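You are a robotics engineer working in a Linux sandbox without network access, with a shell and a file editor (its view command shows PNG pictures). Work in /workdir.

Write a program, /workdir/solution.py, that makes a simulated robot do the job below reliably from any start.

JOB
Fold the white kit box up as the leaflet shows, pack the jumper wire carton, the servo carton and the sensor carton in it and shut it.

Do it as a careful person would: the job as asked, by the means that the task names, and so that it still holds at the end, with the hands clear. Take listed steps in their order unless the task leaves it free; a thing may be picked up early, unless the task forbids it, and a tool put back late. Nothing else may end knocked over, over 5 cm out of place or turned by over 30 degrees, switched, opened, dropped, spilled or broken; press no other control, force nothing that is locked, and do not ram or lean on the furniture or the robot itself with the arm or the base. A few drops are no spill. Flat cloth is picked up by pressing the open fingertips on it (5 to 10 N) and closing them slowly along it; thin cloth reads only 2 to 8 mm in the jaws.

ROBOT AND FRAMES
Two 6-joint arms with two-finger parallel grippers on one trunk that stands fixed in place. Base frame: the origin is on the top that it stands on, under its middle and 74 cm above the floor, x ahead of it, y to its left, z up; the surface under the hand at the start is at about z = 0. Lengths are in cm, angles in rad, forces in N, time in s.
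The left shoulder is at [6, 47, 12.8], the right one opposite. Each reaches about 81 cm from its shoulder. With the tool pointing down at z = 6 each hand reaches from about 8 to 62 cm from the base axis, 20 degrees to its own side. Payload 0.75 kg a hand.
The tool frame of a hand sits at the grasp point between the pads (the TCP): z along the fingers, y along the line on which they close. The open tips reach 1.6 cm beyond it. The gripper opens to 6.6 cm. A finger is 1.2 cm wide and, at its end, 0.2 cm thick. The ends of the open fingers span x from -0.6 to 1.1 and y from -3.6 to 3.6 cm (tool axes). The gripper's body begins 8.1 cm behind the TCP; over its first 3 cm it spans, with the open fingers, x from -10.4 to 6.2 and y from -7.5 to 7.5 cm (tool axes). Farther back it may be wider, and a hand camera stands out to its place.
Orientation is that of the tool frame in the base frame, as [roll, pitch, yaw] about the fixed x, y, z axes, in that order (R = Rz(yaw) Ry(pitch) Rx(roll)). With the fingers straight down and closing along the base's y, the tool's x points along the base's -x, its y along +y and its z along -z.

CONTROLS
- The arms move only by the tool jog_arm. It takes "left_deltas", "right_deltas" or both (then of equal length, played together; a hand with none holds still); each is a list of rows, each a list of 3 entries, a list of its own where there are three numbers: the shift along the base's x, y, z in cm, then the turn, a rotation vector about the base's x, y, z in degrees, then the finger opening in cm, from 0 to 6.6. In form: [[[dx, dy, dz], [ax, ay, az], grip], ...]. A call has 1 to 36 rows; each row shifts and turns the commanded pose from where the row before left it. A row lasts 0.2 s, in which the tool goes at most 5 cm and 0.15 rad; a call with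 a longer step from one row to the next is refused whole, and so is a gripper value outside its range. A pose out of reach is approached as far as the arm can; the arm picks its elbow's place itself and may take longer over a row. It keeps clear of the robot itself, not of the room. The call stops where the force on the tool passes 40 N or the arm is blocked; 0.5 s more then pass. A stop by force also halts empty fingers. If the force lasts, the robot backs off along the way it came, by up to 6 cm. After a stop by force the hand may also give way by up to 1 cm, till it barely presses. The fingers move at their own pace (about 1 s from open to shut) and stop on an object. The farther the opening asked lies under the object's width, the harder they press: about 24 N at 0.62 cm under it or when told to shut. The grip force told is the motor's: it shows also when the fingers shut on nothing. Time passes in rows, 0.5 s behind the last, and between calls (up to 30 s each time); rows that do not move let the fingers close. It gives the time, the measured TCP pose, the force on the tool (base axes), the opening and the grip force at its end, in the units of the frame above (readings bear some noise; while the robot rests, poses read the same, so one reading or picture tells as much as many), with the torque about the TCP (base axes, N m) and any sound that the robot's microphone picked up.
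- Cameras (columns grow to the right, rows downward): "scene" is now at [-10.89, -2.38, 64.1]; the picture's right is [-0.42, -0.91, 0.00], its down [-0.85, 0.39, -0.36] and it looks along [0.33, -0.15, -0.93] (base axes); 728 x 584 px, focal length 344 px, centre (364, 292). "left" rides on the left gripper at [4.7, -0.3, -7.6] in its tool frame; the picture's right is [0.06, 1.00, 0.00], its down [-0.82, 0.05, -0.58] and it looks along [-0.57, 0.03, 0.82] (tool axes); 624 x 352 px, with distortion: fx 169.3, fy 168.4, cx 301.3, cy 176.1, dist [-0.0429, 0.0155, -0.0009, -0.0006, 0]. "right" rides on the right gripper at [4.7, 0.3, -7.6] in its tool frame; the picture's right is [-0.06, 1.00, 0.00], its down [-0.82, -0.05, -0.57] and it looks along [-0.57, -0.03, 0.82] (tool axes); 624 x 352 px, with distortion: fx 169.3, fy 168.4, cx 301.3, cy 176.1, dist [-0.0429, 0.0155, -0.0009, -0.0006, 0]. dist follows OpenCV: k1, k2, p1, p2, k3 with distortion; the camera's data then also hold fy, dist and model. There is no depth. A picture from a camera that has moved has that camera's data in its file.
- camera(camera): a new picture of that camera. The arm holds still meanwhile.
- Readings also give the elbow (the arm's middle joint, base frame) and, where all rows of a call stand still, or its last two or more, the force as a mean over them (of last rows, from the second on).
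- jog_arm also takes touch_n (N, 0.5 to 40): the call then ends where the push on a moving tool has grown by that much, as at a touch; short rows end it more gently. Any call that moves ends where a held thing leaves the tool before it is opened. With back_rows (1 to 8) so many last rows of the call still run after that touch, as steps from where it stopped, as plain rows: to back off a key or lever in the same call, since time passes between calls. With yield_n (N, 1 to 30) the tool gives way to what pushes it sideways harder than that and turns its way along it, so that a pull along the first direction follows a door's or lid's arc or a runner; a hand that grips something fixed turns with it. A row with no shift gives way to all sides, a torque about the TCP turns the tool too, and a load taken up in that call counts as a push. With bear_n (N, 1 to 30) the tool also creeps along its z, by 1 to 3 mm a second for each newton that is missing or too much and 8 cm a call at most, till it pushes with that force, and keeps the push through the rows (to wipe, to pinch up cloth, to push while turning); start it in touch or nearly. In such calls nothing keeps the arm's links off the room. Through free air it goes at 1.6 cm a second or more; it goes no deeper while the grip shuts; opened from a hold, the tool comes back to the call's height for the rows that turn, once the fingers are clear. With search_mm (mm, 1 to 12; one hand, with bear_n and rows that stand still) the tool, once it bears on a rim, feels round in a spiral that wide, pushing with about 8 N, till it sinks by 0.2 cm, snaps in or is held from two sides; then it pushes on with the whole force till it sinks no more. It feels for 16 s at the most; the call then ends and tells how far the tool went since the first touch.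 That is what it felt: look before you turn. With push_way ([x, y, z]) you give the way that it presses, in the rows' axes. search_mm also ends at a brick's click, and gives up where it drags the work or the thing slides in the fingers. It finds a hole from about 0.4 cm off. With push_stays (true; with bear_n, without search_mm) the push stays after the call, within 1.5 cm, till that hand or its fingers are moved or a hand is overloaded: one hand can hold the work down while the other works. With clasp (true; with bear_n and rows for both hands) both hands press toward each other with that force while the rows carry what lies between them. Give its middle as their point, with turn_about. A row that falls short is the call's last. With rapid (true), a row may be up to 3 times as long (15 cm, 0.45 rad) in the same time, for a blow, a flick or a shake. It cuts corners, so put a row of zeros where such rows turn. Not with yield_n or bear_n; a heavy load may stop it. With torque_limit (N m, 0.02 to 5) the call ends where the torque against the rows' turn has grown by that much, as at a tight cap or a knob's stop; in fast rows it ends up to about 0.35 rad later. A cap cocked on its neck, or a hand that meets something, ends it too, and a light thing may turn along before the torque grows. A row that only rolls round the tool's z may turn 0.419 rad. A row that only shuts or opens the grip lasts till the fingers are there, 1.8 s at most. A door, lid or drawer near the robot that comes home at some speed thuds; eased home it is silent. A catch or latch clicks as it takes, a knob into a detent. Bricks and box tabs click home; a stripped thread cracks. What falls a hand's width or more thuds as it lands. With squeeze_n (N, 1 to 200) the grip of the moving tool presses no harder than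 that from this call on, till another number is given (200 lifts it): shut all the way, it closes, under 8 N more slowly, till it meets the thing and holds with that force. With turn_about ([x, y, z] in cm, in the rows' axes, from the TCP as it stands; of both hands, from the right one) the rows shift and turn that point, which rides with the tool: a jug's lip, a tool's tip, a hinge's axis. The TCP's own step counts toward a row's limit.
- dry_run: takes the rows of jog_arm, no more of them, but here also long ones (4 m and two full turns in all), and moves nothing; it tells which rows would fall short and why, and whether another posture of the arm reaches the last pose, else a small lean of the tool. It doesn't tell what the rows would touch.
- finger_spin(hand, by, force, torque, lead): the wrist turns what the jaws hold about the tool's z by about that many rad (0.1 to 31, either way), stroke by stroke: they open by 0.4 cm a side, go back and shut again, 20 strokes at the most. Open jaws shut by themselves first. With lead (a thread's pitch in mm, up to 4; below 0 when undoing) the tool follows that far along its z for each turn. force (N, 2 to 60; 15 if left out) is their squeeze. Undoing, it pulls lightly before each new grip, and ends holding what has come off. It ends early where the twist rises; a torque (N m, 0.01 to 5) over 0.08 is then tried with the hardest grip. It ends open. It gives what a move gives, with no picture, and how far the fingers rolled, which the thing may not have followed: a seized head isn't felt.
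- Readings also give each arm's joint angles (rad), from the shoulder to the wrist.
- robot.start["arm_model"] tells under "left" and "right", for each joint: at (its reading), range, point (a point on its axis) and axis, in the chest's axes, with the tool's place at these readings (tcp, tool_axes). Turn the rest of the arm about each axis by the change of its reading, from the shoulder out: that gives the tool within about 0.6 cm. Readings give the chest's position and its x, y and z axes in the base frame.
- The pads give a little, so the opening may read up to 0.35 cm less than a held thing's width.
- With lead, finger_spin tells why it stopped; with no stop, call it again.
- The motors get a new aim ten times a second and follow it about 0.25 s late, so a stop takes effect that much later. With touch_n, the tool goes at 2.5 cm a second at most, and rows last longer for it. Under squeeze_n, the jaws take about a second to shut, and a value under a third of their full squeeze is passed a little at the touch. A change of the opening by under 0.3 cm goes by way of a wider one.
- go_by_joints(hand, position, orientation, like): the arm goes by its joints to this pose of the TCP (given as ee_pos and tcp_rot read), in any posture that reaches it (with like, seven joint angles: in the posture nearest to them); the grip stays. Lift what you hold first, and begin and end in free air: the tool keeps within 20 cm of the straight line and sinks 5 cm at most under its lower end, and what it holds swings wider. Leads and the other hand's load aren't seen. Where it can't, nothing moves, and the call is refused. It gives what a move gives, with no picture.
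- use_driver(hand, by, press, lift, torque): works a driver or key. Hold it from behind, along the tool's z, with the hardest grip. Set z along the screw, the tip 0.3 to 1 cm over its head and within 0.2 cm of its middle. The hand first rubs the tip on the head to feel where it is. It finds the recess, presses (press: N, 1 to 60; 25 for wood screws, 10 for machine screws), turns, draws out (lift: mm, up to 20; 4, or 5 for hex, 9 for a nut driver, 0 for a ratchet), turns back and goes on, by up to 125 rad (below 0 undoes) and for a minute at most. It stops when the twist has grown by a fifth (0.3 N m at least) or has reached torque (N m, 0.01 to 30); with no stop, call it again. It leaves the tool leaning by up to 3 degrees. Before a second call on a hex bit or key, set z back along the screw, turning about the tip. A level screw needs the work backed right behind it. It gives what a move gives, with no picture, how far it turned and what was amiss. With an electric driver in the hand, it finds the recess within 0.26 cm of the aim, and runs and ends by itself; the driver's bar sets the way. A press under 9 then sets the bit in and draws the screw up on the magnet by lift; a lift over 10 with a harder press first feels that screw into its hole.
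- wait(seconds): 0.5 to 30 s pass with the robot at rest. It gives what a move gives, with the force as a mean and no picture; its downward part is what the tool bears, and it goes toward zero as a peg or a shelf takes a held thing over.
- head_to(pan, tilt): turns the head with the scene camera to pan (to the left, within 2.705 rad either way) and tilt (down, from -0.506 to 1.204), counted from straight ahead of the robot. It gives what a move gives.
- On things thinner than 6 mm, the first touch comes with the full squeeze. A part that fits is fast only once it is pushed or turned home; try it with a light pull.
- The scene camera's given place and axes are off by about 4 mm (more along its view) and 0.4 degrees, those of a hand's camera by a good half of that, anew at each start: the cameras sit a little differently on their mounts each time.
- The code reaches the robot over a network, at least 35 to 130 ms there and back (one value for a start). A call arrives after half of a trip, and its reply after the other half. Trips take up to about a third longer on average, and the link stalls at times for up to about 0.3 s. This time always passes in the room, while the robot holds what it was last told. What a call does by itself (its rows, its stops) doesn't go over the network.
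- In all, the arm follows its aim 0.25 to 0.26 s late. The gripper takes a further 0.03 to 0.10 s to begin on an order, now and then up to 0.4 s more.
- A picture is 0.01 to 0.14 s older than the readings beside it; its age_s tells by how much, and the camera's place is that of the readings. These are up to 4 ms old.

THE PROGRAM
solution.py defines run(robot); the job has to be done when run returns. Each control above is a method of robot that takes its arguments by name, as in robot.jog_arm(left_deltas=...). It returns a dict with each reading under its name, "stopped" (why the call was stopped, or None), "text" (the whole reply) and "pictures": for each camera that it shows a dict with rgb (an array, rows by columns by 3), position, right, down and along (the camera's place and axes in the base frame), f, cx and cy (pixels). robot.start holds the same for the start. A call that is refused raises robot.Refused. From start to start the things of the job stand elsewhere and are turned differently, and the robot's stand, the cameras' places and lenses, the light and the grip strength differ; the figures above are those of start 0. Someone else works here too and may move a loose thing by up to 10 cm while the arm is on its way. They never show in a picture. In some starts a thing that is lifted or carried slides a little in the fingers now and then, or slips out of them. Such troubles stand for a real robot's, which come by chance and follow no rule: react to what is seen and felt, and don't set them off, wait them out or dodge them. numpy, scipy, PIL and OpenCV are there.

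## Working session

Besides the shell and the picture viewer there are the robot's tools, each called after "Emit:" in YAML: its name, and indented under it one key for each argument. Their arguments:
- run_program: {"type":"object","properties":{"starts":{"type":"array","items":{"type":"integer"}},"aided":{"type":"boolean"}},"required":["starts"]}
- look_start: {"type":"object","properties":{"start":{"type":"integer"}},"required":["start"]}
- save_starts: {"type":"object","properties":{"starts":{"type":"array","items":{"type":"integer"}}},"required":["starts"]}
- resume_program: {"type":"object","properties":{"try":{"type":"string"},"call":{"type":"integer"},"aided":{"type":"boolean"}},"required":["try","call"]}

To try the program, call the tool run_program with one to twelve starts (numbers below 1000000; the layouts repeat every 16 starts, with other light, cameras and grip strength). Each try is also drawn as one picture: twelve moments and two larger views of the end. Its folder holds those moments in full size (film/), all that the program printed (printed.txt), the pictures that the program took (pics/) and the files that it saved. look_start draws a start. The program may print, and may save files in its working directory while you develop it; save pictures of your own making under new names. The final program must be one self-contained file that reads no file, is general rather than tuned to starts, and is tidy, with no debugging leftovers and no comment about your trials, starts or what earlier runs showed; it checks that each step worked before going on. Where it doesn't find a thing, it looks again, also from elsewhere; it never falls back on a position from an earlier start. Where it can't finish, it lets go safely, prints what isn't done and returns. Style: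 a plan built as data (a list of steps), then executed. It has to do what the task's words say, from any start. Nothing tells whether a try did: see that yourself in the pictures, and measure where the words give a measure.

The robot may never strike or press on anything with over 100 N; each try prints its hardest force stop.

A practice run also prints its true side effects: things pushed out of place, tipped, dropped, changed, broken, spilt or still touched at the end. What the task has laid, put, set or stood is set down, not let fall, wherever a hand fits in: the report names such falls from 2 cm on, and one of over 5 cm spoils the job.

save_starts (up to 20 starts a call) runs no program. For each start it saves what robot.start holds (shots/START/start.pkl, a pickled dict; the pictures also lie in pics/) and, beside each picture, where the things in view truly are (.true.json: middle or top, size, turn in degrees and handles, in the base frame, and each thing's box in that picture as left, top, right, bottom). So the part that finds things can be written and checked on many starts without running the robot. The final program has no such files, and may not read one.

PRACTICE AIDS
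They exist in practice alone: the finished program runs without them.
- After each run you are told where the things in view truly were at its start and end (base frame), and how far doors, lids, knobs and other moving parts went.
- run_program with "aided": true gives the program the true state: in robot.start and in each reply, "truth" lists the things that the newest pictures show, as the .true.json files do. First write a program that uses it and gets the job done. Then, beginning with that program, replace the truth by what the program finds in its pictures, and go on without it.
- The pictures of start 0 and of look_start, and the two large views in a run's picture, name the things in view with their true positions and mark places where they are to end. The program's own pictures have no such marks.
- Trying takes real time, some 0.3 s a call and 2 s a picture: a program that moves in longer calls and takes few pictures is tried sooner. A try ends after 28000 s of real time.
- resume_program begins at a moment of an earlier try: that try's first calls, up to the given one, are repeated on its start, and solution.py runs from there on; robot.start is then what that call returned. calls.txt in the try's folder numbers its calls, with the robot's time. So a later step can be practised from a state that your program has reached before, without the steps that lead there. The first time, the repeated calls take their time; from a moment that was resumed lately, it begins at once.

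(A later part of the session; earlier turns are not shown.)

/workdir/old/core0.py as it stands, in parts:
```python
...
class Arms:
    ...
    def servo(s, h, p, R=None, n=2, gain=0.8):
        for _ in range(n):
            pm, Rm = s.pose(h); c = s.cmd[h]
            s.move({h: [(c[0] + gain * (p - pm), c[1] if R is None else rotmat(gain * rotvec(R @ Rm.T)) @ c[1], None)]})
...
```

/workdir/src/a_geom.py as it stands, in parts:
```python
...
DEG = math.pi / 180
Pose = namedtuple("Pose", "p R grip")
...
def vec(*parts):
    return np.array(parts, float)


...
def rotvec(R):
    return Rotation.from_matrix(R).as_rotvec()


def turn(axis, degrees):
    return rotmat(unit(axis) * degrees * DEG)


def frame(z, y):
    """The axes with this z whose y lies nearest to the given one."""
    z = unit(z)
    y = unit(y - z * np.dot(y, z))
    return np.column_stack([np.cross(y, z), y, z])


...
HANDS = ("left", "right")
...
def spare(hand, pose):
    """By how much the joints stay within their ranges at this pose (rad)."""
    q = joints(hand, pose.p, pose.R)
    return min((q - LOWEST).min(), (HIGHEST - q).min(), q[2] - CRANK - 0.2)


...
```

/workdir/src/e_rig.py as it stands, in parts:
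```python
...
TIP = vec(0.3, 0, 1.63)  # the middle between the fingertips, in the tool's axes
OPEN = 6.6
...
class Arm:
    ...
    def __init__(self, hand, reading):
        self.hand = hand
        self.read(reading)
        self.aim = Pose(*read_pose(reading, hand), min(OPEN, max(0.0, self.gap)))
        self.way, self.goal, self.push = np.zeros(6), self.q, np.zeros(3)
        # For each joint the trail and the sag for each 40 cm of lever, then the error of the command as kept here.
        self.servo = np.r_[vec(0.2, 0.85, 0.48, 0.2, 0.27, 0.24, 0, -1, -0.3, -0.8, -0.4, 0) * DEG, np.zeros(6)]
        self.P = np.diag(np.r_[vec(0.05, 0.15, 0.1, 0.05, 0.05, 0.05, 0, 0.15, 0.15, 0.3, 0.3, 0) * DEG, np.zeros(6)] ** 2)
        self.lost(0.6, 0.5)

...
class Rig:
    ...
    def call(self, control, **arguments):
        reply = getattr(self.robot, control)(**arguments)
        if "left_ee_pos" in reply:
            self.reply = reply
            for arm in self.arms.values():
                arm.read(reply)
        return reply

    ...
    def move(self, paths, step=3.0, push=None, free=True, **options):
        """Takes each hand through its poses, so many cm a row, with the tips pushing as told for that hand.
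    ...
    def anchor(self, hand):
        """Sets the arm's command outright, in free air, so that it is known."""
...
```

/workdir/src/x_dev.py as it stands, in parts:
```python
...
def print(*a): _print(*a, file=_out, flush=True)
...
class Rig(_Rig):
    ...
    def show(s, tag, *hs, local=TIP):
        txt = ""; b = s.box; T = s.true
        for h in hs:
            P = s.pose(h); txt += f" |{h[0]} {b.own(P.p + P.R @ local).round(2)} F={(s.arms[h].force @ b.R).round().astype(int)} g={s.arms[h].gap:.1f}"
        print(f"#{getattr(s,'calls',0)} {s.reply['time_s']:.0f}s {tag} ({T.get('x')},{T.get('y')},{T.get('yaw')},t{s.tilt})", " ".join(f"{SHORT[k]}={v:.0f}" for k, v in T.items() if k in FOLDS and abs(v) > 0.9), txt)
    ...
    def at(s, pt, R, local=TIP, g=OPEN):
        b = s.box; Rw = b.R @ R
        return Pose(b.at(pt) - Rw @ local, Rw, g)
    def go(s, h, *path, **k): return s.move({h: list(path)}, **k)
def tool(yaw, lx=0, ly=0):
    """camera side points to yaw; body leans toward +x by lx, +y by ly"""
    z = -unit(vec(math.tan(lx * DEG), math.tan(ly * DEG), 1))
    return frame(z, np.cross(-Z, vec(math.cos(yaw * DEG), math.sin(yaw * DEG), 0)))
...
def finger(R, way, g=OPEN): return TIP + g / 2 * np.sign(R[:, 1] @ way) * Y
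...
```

```bash
cd /workdir && ./last
```

```text
== /workdir/runs/016_start7
resumed 55.6 55.6
#43 57s off (16.2,11.7,12.0,t0) S+=54  |l [6.75 0.12 5.64] F=[ 3 -4 -6] g=6.6
#44 62s later (16.2,11.7,12.0,t0) S+=54 
#47 67s arc 54 (16.2,11.7,12.0,t0) S+=58  |l [11.72  0.11  2.82] F=[ 10 -11  -7] g=0.0
#48 68s arc 70 (16.2,11.7,12.0,t0) S+=68  |l [10.95  0.18  3.38] F=[ 11 -12  -5] g=0.0
#49 69s arc 85 (16.2,11.7,12.0,t0) S+=81  |l [10.09  0.22  3.7 ] F=[ 12 -12  -1] g=0.0
#50 70s arc 100 (16.2,11.7,12.0,t0) S+=95  |l [9.2  0.12 3.87] F=[ 12 -11  -3] g=0.0
#51 71s  back 90 (16.2,11.7,12.0,t0) S+=86  |l [9.83 0.04 4.16] F=[-6 10  0] g=0.0
#52 72s  back 80 (16.2,11.7,12.0,t0) S+=77  |l [10.47  0.04  4.  ] F=[-8 10  0] g=0.0
#53 73s  back 70 (16.2,11.7,12.0,t0) S+=68  |l [11.12  0.06  3.73] F=[-9 10  0] g=0.0
#54 74s  back 60 (16.2,11.7,12.0,t0) S+=60  |l [11.69  0.04  3.38] F=[-8 12  0] g=0.0
#55 78s later (16.2,11.7,12.0,t0) S+=60 
#57 81s arc 60 (16.2,11.7,12.0,t0) S+=61  |l [11.57  0.04  3.13] F=[ 11 -13  -4] g=0.0
#58 82s arc 80 (16.2,11.7,12.0,t0) S+=76  |l [10.45  0.11  3.58] F=[ 12 -12   0] g=0.0
#59 84s arc 100 (16.2,11.7,12.0,t0) S+=95  |l [9.26 0.22 3.88] F=[ 12 -11  -3] g=0.0
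#60 85s arc 120 (16.3,11.7,12.0,t0) S+=112  |l [7.99 0.24 3.65] F=[ 12 -10  -3] g=0.0
#61 86s  back 105 (16.3,11.7,12.0,t0) S+=98  |l [8.89 0.11 3.99] F=[-7 12  1] g=0.0
#62 87s  back 90 (16.3,11.7,12.0,t0) S+=84  |l [9.88 0.01 4.07] F=[-7 10  0] g=0.0
#63 88s  back 75 (16.3,11.7,12.0,t0) S+=71  |l [10.8   0.01  3.8 ] F=[-9 11  0] g=0.0
#64 89s  back 60 (16.3,11.7,12.0,t0) S+=61  |l [11.57  0.06  3.38] F=[-9 11  0] g=0.0
#65 94s later (16.3,11.7,12.0,t0) S+=60 
#67 97s arc 60 (16.3,11.7,12.0,t0) S+=62  |l [11.44  0.09  3.08] F=[  9 -12  -6] g=0.0
#68 98s arc 85 (16.3,11.7,12.0,t0) S+=81  |l [10.06  0.13  3.7 ] F=[ 12 -12  -4] g=0.0
#69 100s arc 110 (16.3,11.7,12.0,t0) S+=104  |l [8.58 0.19 3.66] F=[ 14 -13  -5] g=0.0
#70 101s arc 135 (16.3,11.7,12.0,t0) S+=128  |l [7.18 0.2  3.04] F=[ 12 -10  -3] g=0.0
#71 102s  back 116 (16.3,11.7,12.0,t0) S+=110  |l [8.13 0.11 3.82] F=[-3  5 -4] g=0.0
#72 103s  back 98 (16.3,11.7,12.0,t0) S+=94  |l [9.24 0.05 3.97] F=[-7 10  0] g=0.0
#73 104s  back 79 (16.3,11.7,12.0,t0) S+=77  |l [10.41  0.    3.81] F=[-8 11  0] g=0.0
#74 105s  back 60 (16.3,11.7,12.0,t0) S+=64  |l [11.54 -0.05  3.23] F=[-9 11  0] g=0.0
#75 110s later (16.3,11.7,12.0,t0) S+=64 
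#77 113s arc 64 (16.3,11.7,12.0,t0) S+=64  |l [11.25  0.12  3.16] F=[  9 -12  -6] g=0.0
#78 114s arc 93 (16.3,11.7,12.0,t0) S+=89  |l [9.6  0.1  3.77] F=[ 11 -11   0] g=0.0
#79 116s arc 121 (16.3,11.7,12.0,t0) S+=116  |l [7.84 0.21 3.44] F=[ 13 -12  -4] g=0.0
#80 117s arc 150 (16.3,11.7,12.0,t0) S+=137 fe+=-3 be+=-3  |l [6.79 0.22 2.68] F=[15 -7  2] g=0.0
#81 118s  back 128 (16.3,11.7,12.0,t0) S+=121  |l [7.45 0.07 3.51] F=[-2  4 -5] g=0.0
#82 119s  back 105 (16.3,11.7,12.0,t0) S+=102  |l [8.73 0.04 4.  ] F=[-7 11  1] g=0.0
#83 120s  back 82 (16.3,11.7,12.0,t0) S+=81  |l [10.19  0.    3.99] F=[-9 10  0] g=0.0
#84 122s  back 60 (16.3,11.7,12.0,t0) S+=71  |l [11.6   0.03  3.34] F=[-9 12  0] g=0.0
#85 126s later (16.3,11.7,12.0,t0) S+=71 
```

```bash
cd /workdir
sed -i 's/vec(0.05, 0.15, 0.1, 0.05, 0.05, 0.05, 0, 0.15, 0.15, 0.3, 0.3, 0)/vec(0.05, 0.25, 0.1, 0.05, 0.05, 0.05, 0, 0.2, 0.15, 0.3, 0.3, 0)/' src/e_rig.py
cat > exp/e3.py <<'E'
def experiment(A):
    def arc(a, r=5.11, d=0.0): return (9.15 + r * math.cos(a * DEG) + d * math.sin(a * DEG), 0, 0.15 + r * math.sin(a * DEG) - d * math.cos(a * DEG))
    T = tool(90, 30, 0); loc = TIP
    for top, w in ((140, 25), (160, 0), (175, 0), (175, 20)):
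        A.go("left", *[A.at(arc(a, 4, 0.4), T, loc, 0) for a in np.linspace(60, top, 8)], step=0.7, free=False); A.show(f"arc {top}", "left", local=loc)
        if w: A.call("wait", seconds=w); A.show("held", "left")
        A.go("left", *[A.at(arc(a, 4, 0.4), T, loc, 0) for a in np.linspace(top, 60, 8)], step=0.7); A.show("back", "left")
        A.call("wait", seconds=5); A.show("later")
    print(A.arms["left"].servo[:12] / DEG)
    A.go("left", A.at((12, 8, 14), T, loc, 0))
    # where does the trunk forbid the left hand?
    for y in (14, 8, 2, -4):
        for lean in (15, 45):
            out = []
            for x in (12, 8, 4, 0):
                R = tool(90, -lean, 0); P = Pose(vec(x, y, 0.3) - R @ finger(R, -X), R, OPEN); a = A.arms["left"].aim
                up = Pose(vec(14, 22, 20), R, OPEN)
                rows = [[(up.p - a.p).tolist(), (rotvec(R @ a.R.T) / DEG).tolist(), OPEN], [(P.p + 8 * Z - up.p).tolist(), [0, 0, 0], OPEN], [[0, 0, -8], [0, 0, 0], OPEN]]
                t = A.robot.dry_run(left_deltas=rows)["text"]; out.append(f"x{x}:" + t[:60].replace("\n", " "))
            print(y, lean, out)
    print(t)
E
./mk e3
```

```text
(no output)
```

Emit:
resume_program:
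  try: "016_start7"
  call: 85
  aided: true

```text
start 7: the program ran to its end; ended at 230 s after 47 calls; force stops 0; side effects: pack box is still touched; picture: runs/017_start7/film.png
truly, at the start (base frame, cm): white kit box middle [17.9, 11.6, 0.2], turned 4.0 degrees; jumper wire carton middle [17.7, -15.2, 0.9], turned -75.0 degrees; white kit box inside top [17.9, 11.8, 0.3], turned 4.0 degrees; servo carton middle [28.2, -17.9, 1.0], turned 138.0 degrees; sensor carton middle [1.0, -11.7, 1.0], turned 171.0 degrees; white kit box right side middle [29.6, 12.4, 0.2], turned to 0.0 degrees (shut 90.0, open 0.0); box leaflet middle [52.1, 13.6, 13.3], turned -103.0 degrees; white kit box right front ear middle [30.4, 1.2, 0.2], turned to -0.0 degrees (shut 90.0, open 0.0); white kit box right back ear middle [28.9, 23.5, 0.2], turned to 0.0 degrees (shut 90.0, open 0.0); white kit box front wall middle [18.7, 0.4, 0.2], turned to -0.0 degrees (shut 90.0, open 0.0); white kit box wall top middle [18.9, -2.5, 0.2], turned to -0.0 degrees (shut 90.0, open 0.0); white kit box inner wall middle [19.1, -5.3, 0.2], turned to -0.0 degrees (shut 90.0, open 0.0); white kit box back wall middle [17.2, 22.8, 0.2], turned to -0.0 degrees (shut 90.0, open 0.0); white kit box right lid wing middle [27.1, 34.5, 0.2], turned to 0.0 degrees (shut 90.0, open 0.0); white kit box left side middle [6.2, 10.8, 0.2], turned to 0.0 degrees (shut 90.0, open 0.0); white kit box left front ear middle [7.0, -0.4, 0.2], turned to -0.0 degrees (shut 90.0, open 0.0)
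truly, at the end (base frame, cm): white kit box middle [16.5, 11.7, 0.2], turned 12.0 degrees; jumper wire carton middle [17.7, -15.2, 0.9], turned -75.0 degrees; white kit box inside top [16.4, 11.8, 0.3], turned 12.0 degrees; servo carton middle [28.2, -17.9, 1.0], turned 138.0 degrees; sensor carton middle [1.0, -11.7, 1.0], turned 171.0 degrees; white kit box front wall middle [18.8, 0.7, 0.2], turned to 0.0 degrees (shut 90.0, open 0.0); white kit box wall top middle [19.4, -2.1, 0.2], turned to -0.0 degrees (shut 90.0, open 0.0); white kit box right side middle [25.1, 13.5, 2.7], turned to 96.3 degrees (shut 90.0, open 0.0); white kit box inner wall middle [20.0, -4.9, 0.2], turned to -0.0 degrees (shut 90.0, open 0.0); white kit box right front ear middle [29.3, 3.8, 2.9], turned to -44.8 degrees (shut 90.0, open 0.0); white kit box right back ear middle [24.9, 24.1, 2.9], turned to -44.8 degrees (shut 90.0, open 0.0); white kit box left side middle [5.0, 9.2, 0.2], turned to 0.1 degrees (shut 90.0, open 0.0); white kit box left front ear middle [7.4, -1.8, 0.2], turned to 0.0 degrees (shut 90.0, open 0.0); white kit box back wall middle [14.1, 22.6, 0.2], turned to 0.1 degrees (shut 90.0, open 0.0); white kit box left back ear middle [2.7, 20.1, 0.2], turned to 0.1 degrees (shut 90.0, open 0.0); white kit box right lid wing middle [22.3, 35.7, 0.2], turned to 0.0 degrees (shut 90.0, open 0.0)
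truly, parts that move: white kit box right side turns from 90 (shut) to 0 (open) degrees: 0 at the start, 0 to 160.8 on the way, 96.3 at the end; white kit box right front ear turns from 90 (shut) to 0 (open) degrees: -0 at the start, -78.3 to -0 on the way, -44.8 at the end; white kit box right back ear turns from 90 (shut) to 0 (open) degrees: 0 at the start, -78.2 to 0 on the way, -44.8 at the end; white kit box front wall turns from 90 (shut) to 0 (open) degrees: -0 at the start, -0 to 0.2 on the way, 0 at the end; white kit box wall top turns from 90 (shut) to 0 (open) degrees: -0 at the start, -0 to -0 on the way, -0 at the end; white kit box inner wall turns from 90 (shut) to 0 (open) degrees: -0 at the start, -0 to -0 on the way, -0 at the end; white kit box back wall turns from 90 (shut) to 0 (open) degrees: -0 at the start, -0 to 0.1 on the way, 0.1 at the end; white kit box right lid wing turns from 90 (shut) to 0 (open) degrees: 0 at the start, 0 to 0 on the way, 0 at the end
```

```bash
cd /workdir && ./last; tail -4 runs/017*/out.txt | cut -c1-600
```

```text
== /workdir/runs/017_start7
resumed 126.3 126.3
#88 130s arc 140 (16.4,11.7,12.0,t0) S+=132  |l [6.69 0.05 3.08] F=[ 8 -5  2] g=0.0
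#89 156s held (16.4,11.7,12.0,t0) S+=134  |l [6.53 0.05 3.06] F=[ 4 -1 -1] g=0.0
#90 160s back (16.4,11.7,12.0,t0) S+=79  |l [11.62  0.01  3.3 ] F=[-9 11  0] g=0.0
#91 165s later (16.4,11.7,12.0,t0) S+=79 
#92 169s arc 160 (16.4,11.7,12.0,t0) S+=143 fe+=-16 be+=-16  |l [6.3  0.11 2.45] F=[ 9  4 21] g=0.0
#93 173s back (16.4,11.7,12.0,t0) S+=82 fe+=-8 be+=-8  |l [11.46  0.02  3.28] F=[-8 11  1] g=0.0
#94 178s later (16.4,11.7,12.0,t0) S+=82 fe+=-8 be+=-8 
#95 182s arc 175 (16.4,11.7,12.0,t0) S+=150 fe+=-34 be+=-34  |l [6.07 0.07 2.12] F=[13  4 30] g=0.0
#96 186s back (16.4,11.7,12.0,t0) S+=87 fe+=-29 be+=-29  |l [11.59 -0.04  3.42] F=[-9 11  2] g=0.0
#97 191s later (16.4,11.7,12.0,t0) S+=87 fe+=-29 be+=-29 
#98 195s arc 175 (16.4,11.7,12.0,t0) S+=156 fe+=-60 be+=-60  |l [5.77 0.1  1.77] F=[ 6  5 19] g=0.0
#99 216s held (16.4,11.7,12.0,t0) S+=161 fe+=-78 be+=-78  |l [5.66 0.05 1.51] F=[ 6  6 19] g=0.0
#100 220s back (16.5,11.7,12.0,t0) S+=96 fe+=-45 be+=-45  |l [11.47 -0.03  3.47] F=[-8 12  0] g=0.0
#101 225s later (16.5,11.7,12.0,t0) S+=96 fe+=-45 be+=-45 
[ 0.19  0.92  0.51  0.19  0.28  0.24  0.   -1.21 -0.33 -0.98 -0.4   0.  ]
14 15 ['x12:every row is in reach', 'x8:every row is in reach', 'x4:every row is in reach', 'x0:every row is in reach']
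14 45 ['x12:every row is in reach', 'x8:every row is in reach', 'x4:every row is in reach', 'x0:every row is in reach']
8 15 ['x12:every row is in reach', 'x8:every row is in reach', 'x4:every row is in reach', 'x0:left hand would fall short: row 2, 3 (row 2: the arm would m']
8 45 ['x12:every row is in reach', 'x8:left hand would fall short: row 2, 3 (row 2: the arm would m', 'x4:left hand would fall short: row 2, 3 (row 2: the arm would m', 'x0:left hand would fall short: row 2, 3 (row 2: the arm woul
2 15 ['x12:left hand would fall short: row 2, 3 (row 2: the arm would m', 'x8:left hand would fall short: row 3 (row 3: the arm would meet', 'x4:left hand would fall short: row 2, 3 (row 2: the arm would m', 'x0:left hand would fa
2 45 ['x12:left hand would fall short: row 3 (row 3: the arm would meet', 'x8:left hand would fall short: row 2, 3 (row 2: the arm would m', 'x4:left hand would fall short: row 2, 3 (row 2: the arm would m', 'x0:left hand would fa
-4 15 ['x12:left hand would fall short: row 2, 3 (row 2: the arm would m', 'x8:left hand would fall short: row 2, 3 (row 2: the arm would m', 'x4:left hand would fall short: row 2, 3 (row 2: the arm would m', 'x0:left hand would f
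-4 45 ['x12:left hand would fall short: row 3 (row 3: the arm would meet', 'x8:left hand would fall short: row 2, 3 (row 2: the arm would m', 'x4:left hand would fall short: row 2, 3 (row 2: the arm would m', 'x0:left hand would f
left hand would fall short: row 2, 3 (row 2: the arm would meet the robot's body; short by 16.0 cm and 0.0 rad; no clear posture reaches the last pose from here)
2 45 ['x12:left hand would fall short: row 3 (row 3: the arm would meet', 'x8:left hand would fall short: row 2, 3 (row 2: the arm would m', 'x4:left hand would fall short: row 2, 3 (row 2: the arm would m', 'x0:left hand would fall short: row 2, 3 (row 2: the arm would m']
-4 15 ['x12:left hand would fall short: row 2, 3 (row 2: the arm would m', 'x8:left hand would fall short: row 2, 3 (row 2: the arm would m', 'x4:left hand would fall short: row 2, 3 (row 2: the arm would m', 'x0:left hand would fall short: row 2, 3 (row 2: the arm would m']
-4 45 ['x12:left hand would fall short: row 3 (row 3: the arm would meet', 'x8:left hand would fall short: row 2, 3 (row 2: the arm would m', 'x4:left hand would fall short: row 2, 3 (row 2: the arm would m', 'x0:left hand would fall short: row 2, 3 (row 2: the arm would m']
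left hand would fall short: row 2, 3 (row 2: the arm would meet the robot's body; short by 16.0 cm and 0.0 rad; no clear posture reaches the last pose from here)
```

```bash
cd /workdir
cat > exp/e5.py <<'E'
def experiment(A):
    import re
    A.call("head_to", pan=0, tilt=1.2)
    for h in HANDS: A.anchor(h)
    A.move({"right": [Pose(vec(30, -50, 25), tool(180), 0)], "left": [Pose(vec(24, 30, 25), tool(150), 0)]})
    def probe(poses):
        a = A.arms["left"].aim; rows = []
        for P in poses:
            rows.append([(P.p - a.p).tolist(), (rotvec(P.R @ a.R.T) / DEG).tolist(), P.grip]); a = P
        t = A.robot.dry_run(left_deltas=rows)["text"]
        m = re.search(r"row ([\d, ]+) \(", t)
        return (int(m.group(1).split(",")[0]) - 1 if m else None), t
    # tip probes, tool pointing at the trunk
    for az in (90, 50, 20):
        d = vec(math.cos(az * DEG), math.sin(az * DEG), 0)
        for z in (0.5, 3, 6, 10, 16, 24, 34):
            R = frame(-d - Z * (1.0 if z < 20 else 0.5), np.cross(Z, d)); rs = np.arange(14, 0, -0.5)
            if spare("left", Pose(d * 6 + z * Z, R, 0)) < spare("left", Pose(d * 6 + z * Z, R @ turn(Z, 180), 0)): R = R @ turn(Z, 180)
            k, t = probe([Pose(d * r + z * Z - R @ TIP, R, 0) for r in rs]); print("tip", az, z, k is not None and rs[k], t[-110:] if k == 0 or "body" not in t else "")
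    for name, R in (("v rail x", tool(90)), ("v cam", tool(180)), ("v d405", tool(0)), ("lean y30", tool(90, 0, 30)), ("lean -x15", tool(90, -15, 0)), ("lean -x15 y30", tool(90, -15, 30)), ("lean -x40", tool(90, -40, 0))):
        out = []
        for y in (12, 8, 4, 0, -4):
            xs = np.arange(26, -4, -1.0); k, t = probe([Pose(vec(x, y, 1) - R @ TIP, R, OPEN) for x in xs]); out.append((y, k is not None and xs[k], "" if "body" in t else "*"))
        print(name, " ".join(f"y{y}:{x}{s}" for y, x, s in out))
E
./mk e5
```

```text
(no output)
```

Emit:
run_program:
  starts: [12]
  aided: true

```text
start 12: the program ran to its end; ended at 9 s after 60 calls; force stops 0; side effects: none; picture: runs/018_start12/film.png
truly, at the start (base frame, cm): white kit box middle [23.5, -13.5, 0.2], turned 177.0 degrees; jumper wire carton middle [20.2, 21.8, 0.9], turned 170.0 degrees; white kit box inside top [23.5, -13.6, 0.3], turned 177.0 degrees; servo carton middle [29.6, 11.6, 1.0], turned 106.0 degrees; sensor carton middle [-0.1, 14.7, 1.0], turned 62.0 degrees; white kit box front wall middle [24.1, -2.3, 0.2], turned to -0.0 degrees (shut 90.0, open 0.0); white kit box left side middle [35.2, -14.0, 0.2], turned to 0.0 degrees (shut 90.0, open 0.0); white kit box left front ear middle [35.8, -2.8, 0.2], turned to -0.0 degrees (shut 90.0, open 0.0); white kit box wall top middle [24.2, 0.6, 0.2], turned to -0.0 degrees (shut 90.0, open 0.0); white kit box inner wall middle [24.3, 3.5, 0.2], turned to -0.0 degrees (shut 90.0, open 0.0); white kit box right side middle [11.8, -12.9, 0.2], turned to 0.0 degrees (shut 90.0, open 0.0); white kit box right front ear middle [12.4, -1.7, 0.2], turned to -0.0 degrees (shut 90.0, open 0.0); white kit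 box back wall middle [23.0, -24.7, 0.2], turned to -0.0 degrees (shut 90.0, open 0.0); white kit box left back ear middle [34.7, -25.2, 0.2], turned to 0.0 degrees (shut 90.0, open 0.0); white kit box right back ear middle [11.3, -24.1, 0.2], turned to 0.0 degrees (shut 90.0, open 0.0); white kit box lid middle [22.5, -35.4, 0.2], turned to 0.0 degrees (shut 90.0, open 0.0)
truly, at the end (base frame, cm): white kit box middle [23.5, -13.5, 0.2], turned 177.0 degrees; jumper wire carton middle [20.2, 21.8, 0.9], turned 170.0 degrees; white kit box inside top [23.5, -13.6, 0.3], turned 177.0 degrees; servo carton middle [29.6, 11.6, 1.0], turned 106.0 degrees; sensor carton middle [-0.1, 14.7, 1.0], turned 62.0 degrees; white kit box lid flap middle [22.0, -45.6, 0.2], turned to 0.0 degrees (shut 90.0, open 0.0); white kit box left lid wing middle [33.2, -36.2, 0.2], turned to 0.0 degrees (shut 90.0, open 0.0); white kit box lid middle [22.5, -35.4, 0.2], turned to 0.0 degrees (shut 90.0, open 0.0); white kit box right lid wing middle [11.8, -35.2, 0.2], turned to 0.0 degrees (shut 90.0, open 0.0); white kit box left back ear middle [34.7, -25.2, 0.2], turned to 0.0 degrees (shut 90.0, open 0.0); white kit box back wall middle [23.0, -24.7, 0.2], turned to -0.0 degrees (shut 90.0, open 0.0); white kit box inner wall middle [24.3, 3.5, 0.2], turned to -0.0 degrees (shut 90.0, open 0.0); white kit box wall top middle [24.2, 0.6, 0.2], turned to -0.0 degrees (shut 90.0, open 0.0); white kit box right back ear middle [11.3, -24.1, 0.2], turned to 0.0 degrees (shut 90.0, open 0.0); white kit box front wall middle [24.1, -2.3, 0.2], turned to -0.0 degrees (shut 90.0, open 0.0); white kit box right front ear middle [12.4, -1.7, 0.2], turned to -0.0 degrees (shut 90.0, open 0.0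)
truly, parts that move: white kit box front wall turns from 90 (shut) to 0 (open) degrees: -0 at the start, -0 to -0 on the way, -0 at the end; white kit box left side turns from 90 (shut) to 0 (open) degrees: 0 at the start, 0 to 0 on the way, 0 at the end; white kit box left front ear turns from 90 (shut) to 0 (open) degrees: -0 at the start, -0 to -0 on the way, -0 at the end; white kit box wall top turns from 90 (shut) to 0 (open) degrees: -0 at the start, -0 to -0 on the way, -0 at the end; white kit box inner wall turns from 90 (shut) to 0 (open) degrees: -0 at the start, -0 to -0 on the way, -0 at the end; white kit box right side turns from 90 (shut) to 0 (open) degrees: 0 at the start, 0 to 0 on the way, 0 at the end; white kit box right front ear turns from 90 (shut) to 0 (open) degrees: -0 at the start, -0 to -0 on the way, -0 at the end; white kit box back wall turns from 90 (shut) to 0 (open) degrees: -0 at the start, -0 to -0 on the way, -0 at the end
```

```bash
cd /workdir && ./last
```

```text
== /workdir/runs/018_start12
tip 90 0.5 14.0  that pose from this posture; short by 5.4 cm and 0.332 rad; no clear posture reaches the last pose from here)
tip 90 3 5.0 
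tip 90 6 14.0 s end (1 is at the shoulder); short by 3.4 cm and 0.209 rad; no clear posture reaches the last pose from here)
tip 90 10 14.0 s end (1 is at the shoulder); short by 3.2 cm and 0.209 rad; no clear posture reaches the last pose from here)
tip 90 16 14.0 s end (1 is at the shoulder); short by 2.9 cm and 0.209 rad; another posture of the arm reaches the last pose)
tip 90 24 14.0 s end (1 is at the shoulder); short by 2.6 cm and 0.209 rad; another posture of the arm reaches the last pose)
tip 90 34 False every row is in reach
tip 50 0.5 4.0 
tip 50 3 5.0 
tip 50 6 3.0 
tip 50 10 2.5 
tip 50 16 False every row is in reach
tip 50 24 False every row is in reach
tip 50 34 False every row is in reach
tip 20 0.5 4.0 
tip 20 3 5.5 
tip 20 6 3.0 
tip 20 10 2.0 
tip 20 16 False every row is in reach
tip 20 24 False every row is in reach
tip 20 34 False every row is in reach
v rail x y12:2.0 y8:2.0 y4:9.0 y0:9.0 y-4:6.0
v cam y12:False* y8:3.0 y4:5.0 y0:7.0 y-4:5.0
v d405 y12:False* y8:3.0 y4:9.0 y0:11.0 y-4:10.0
lean y30 y12:False* y8:False* y4:4.0 y0:6.0 y-4:10.0
lean -x15 y12:5.0 y8:6.0 y4:12.0 y0:13.0 y-4:11.0
lean -x15 y30 y12:False* y8:False* y4:5.0 y0:11.0 y-4:12.0
lean -x40 y12:12.0 y8:12.0 y4:17.0 y0:17.0 y-4:17.0
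```

```bash
cd /workdir && ls -la && ls src exp && wc -l src/*.py exp/*.py dev.py && cat mk last
```

```text
total 128
drwxr-xr-x 10 agent agent  4096 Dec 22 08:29 .
drwxr-xr-x 22 root  root   4096 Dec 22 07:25 ..
drwxr-xr-x  2 agent agent  4096 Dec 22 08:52 __pycache__
-rw-r--r--  1 agent agent  1560 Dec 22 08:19 dev.py
drwxr-xr-x  2 agent agent  4096 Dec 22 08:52 exp
-rwxr-xr-x  1 agent agent   181 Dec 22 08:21 last
-rwxr-xr-x  1 agent agent   116 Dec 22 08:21 mk
drwxr-xr-x  2 agent agent  4096 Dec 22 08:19 old
drwxr-xr-x  2 agent agent  4096 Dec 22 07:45 pics
drwxr-xr-x 25 agent agent  4096 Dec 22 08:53 runs
drwxr-xr-x 18 agent agent  4096 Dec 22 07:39 shots
-rw-r--r--  1 agent agent 35876 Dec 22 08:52 solution.py
drwxr-xr-x  2 agent agent  4096 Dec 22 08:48 src
drwxr-xr-x  3 agent agent  4096 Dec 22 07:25 start0
-rw-r--r--  1 agent agent 26500 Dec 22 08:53 state.pkl
-rw-r--r--  1 agent agent  1933 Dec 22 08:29 t.py
-rw-r--r--  1 agent agent   378 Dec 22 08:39 t2.py
exp:
e1.py
e2.py
e3.py
e4.py
e5.py

src:
a_geom.py
b_box.py
c_view.py
d_belief.py
e_rig.py
x_dev.py
  111 src/a_geom.py
  101 src/b_box.py
  116 src/c_view.py
  140 src/d_belief.py
  173 src/e_rig.py
   99 src/x_dev.py
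   21 exp/e1.py
   22 exp/e2.py
   21 exp/e3.py
   14 exp/e4.py
   24 exp/e5.py
   24 dev.py
  866 total
#!/bin/bash
cd /workdir; cat src/[a-w]_*.py src/x_dev.py exp/$1.py > solution.py; python3 -m py_compile solution.py
#!/bin/bash
n=$(ls /workdir/runs | tail -1 | cut -c1-3)
for d in /workdir/runs/${n}_*; do echo "== $d"; cp $d/state.pkl /workdir/state.pkl 2>/dev/null; cut -c1-230 $d/out.txt; done
```

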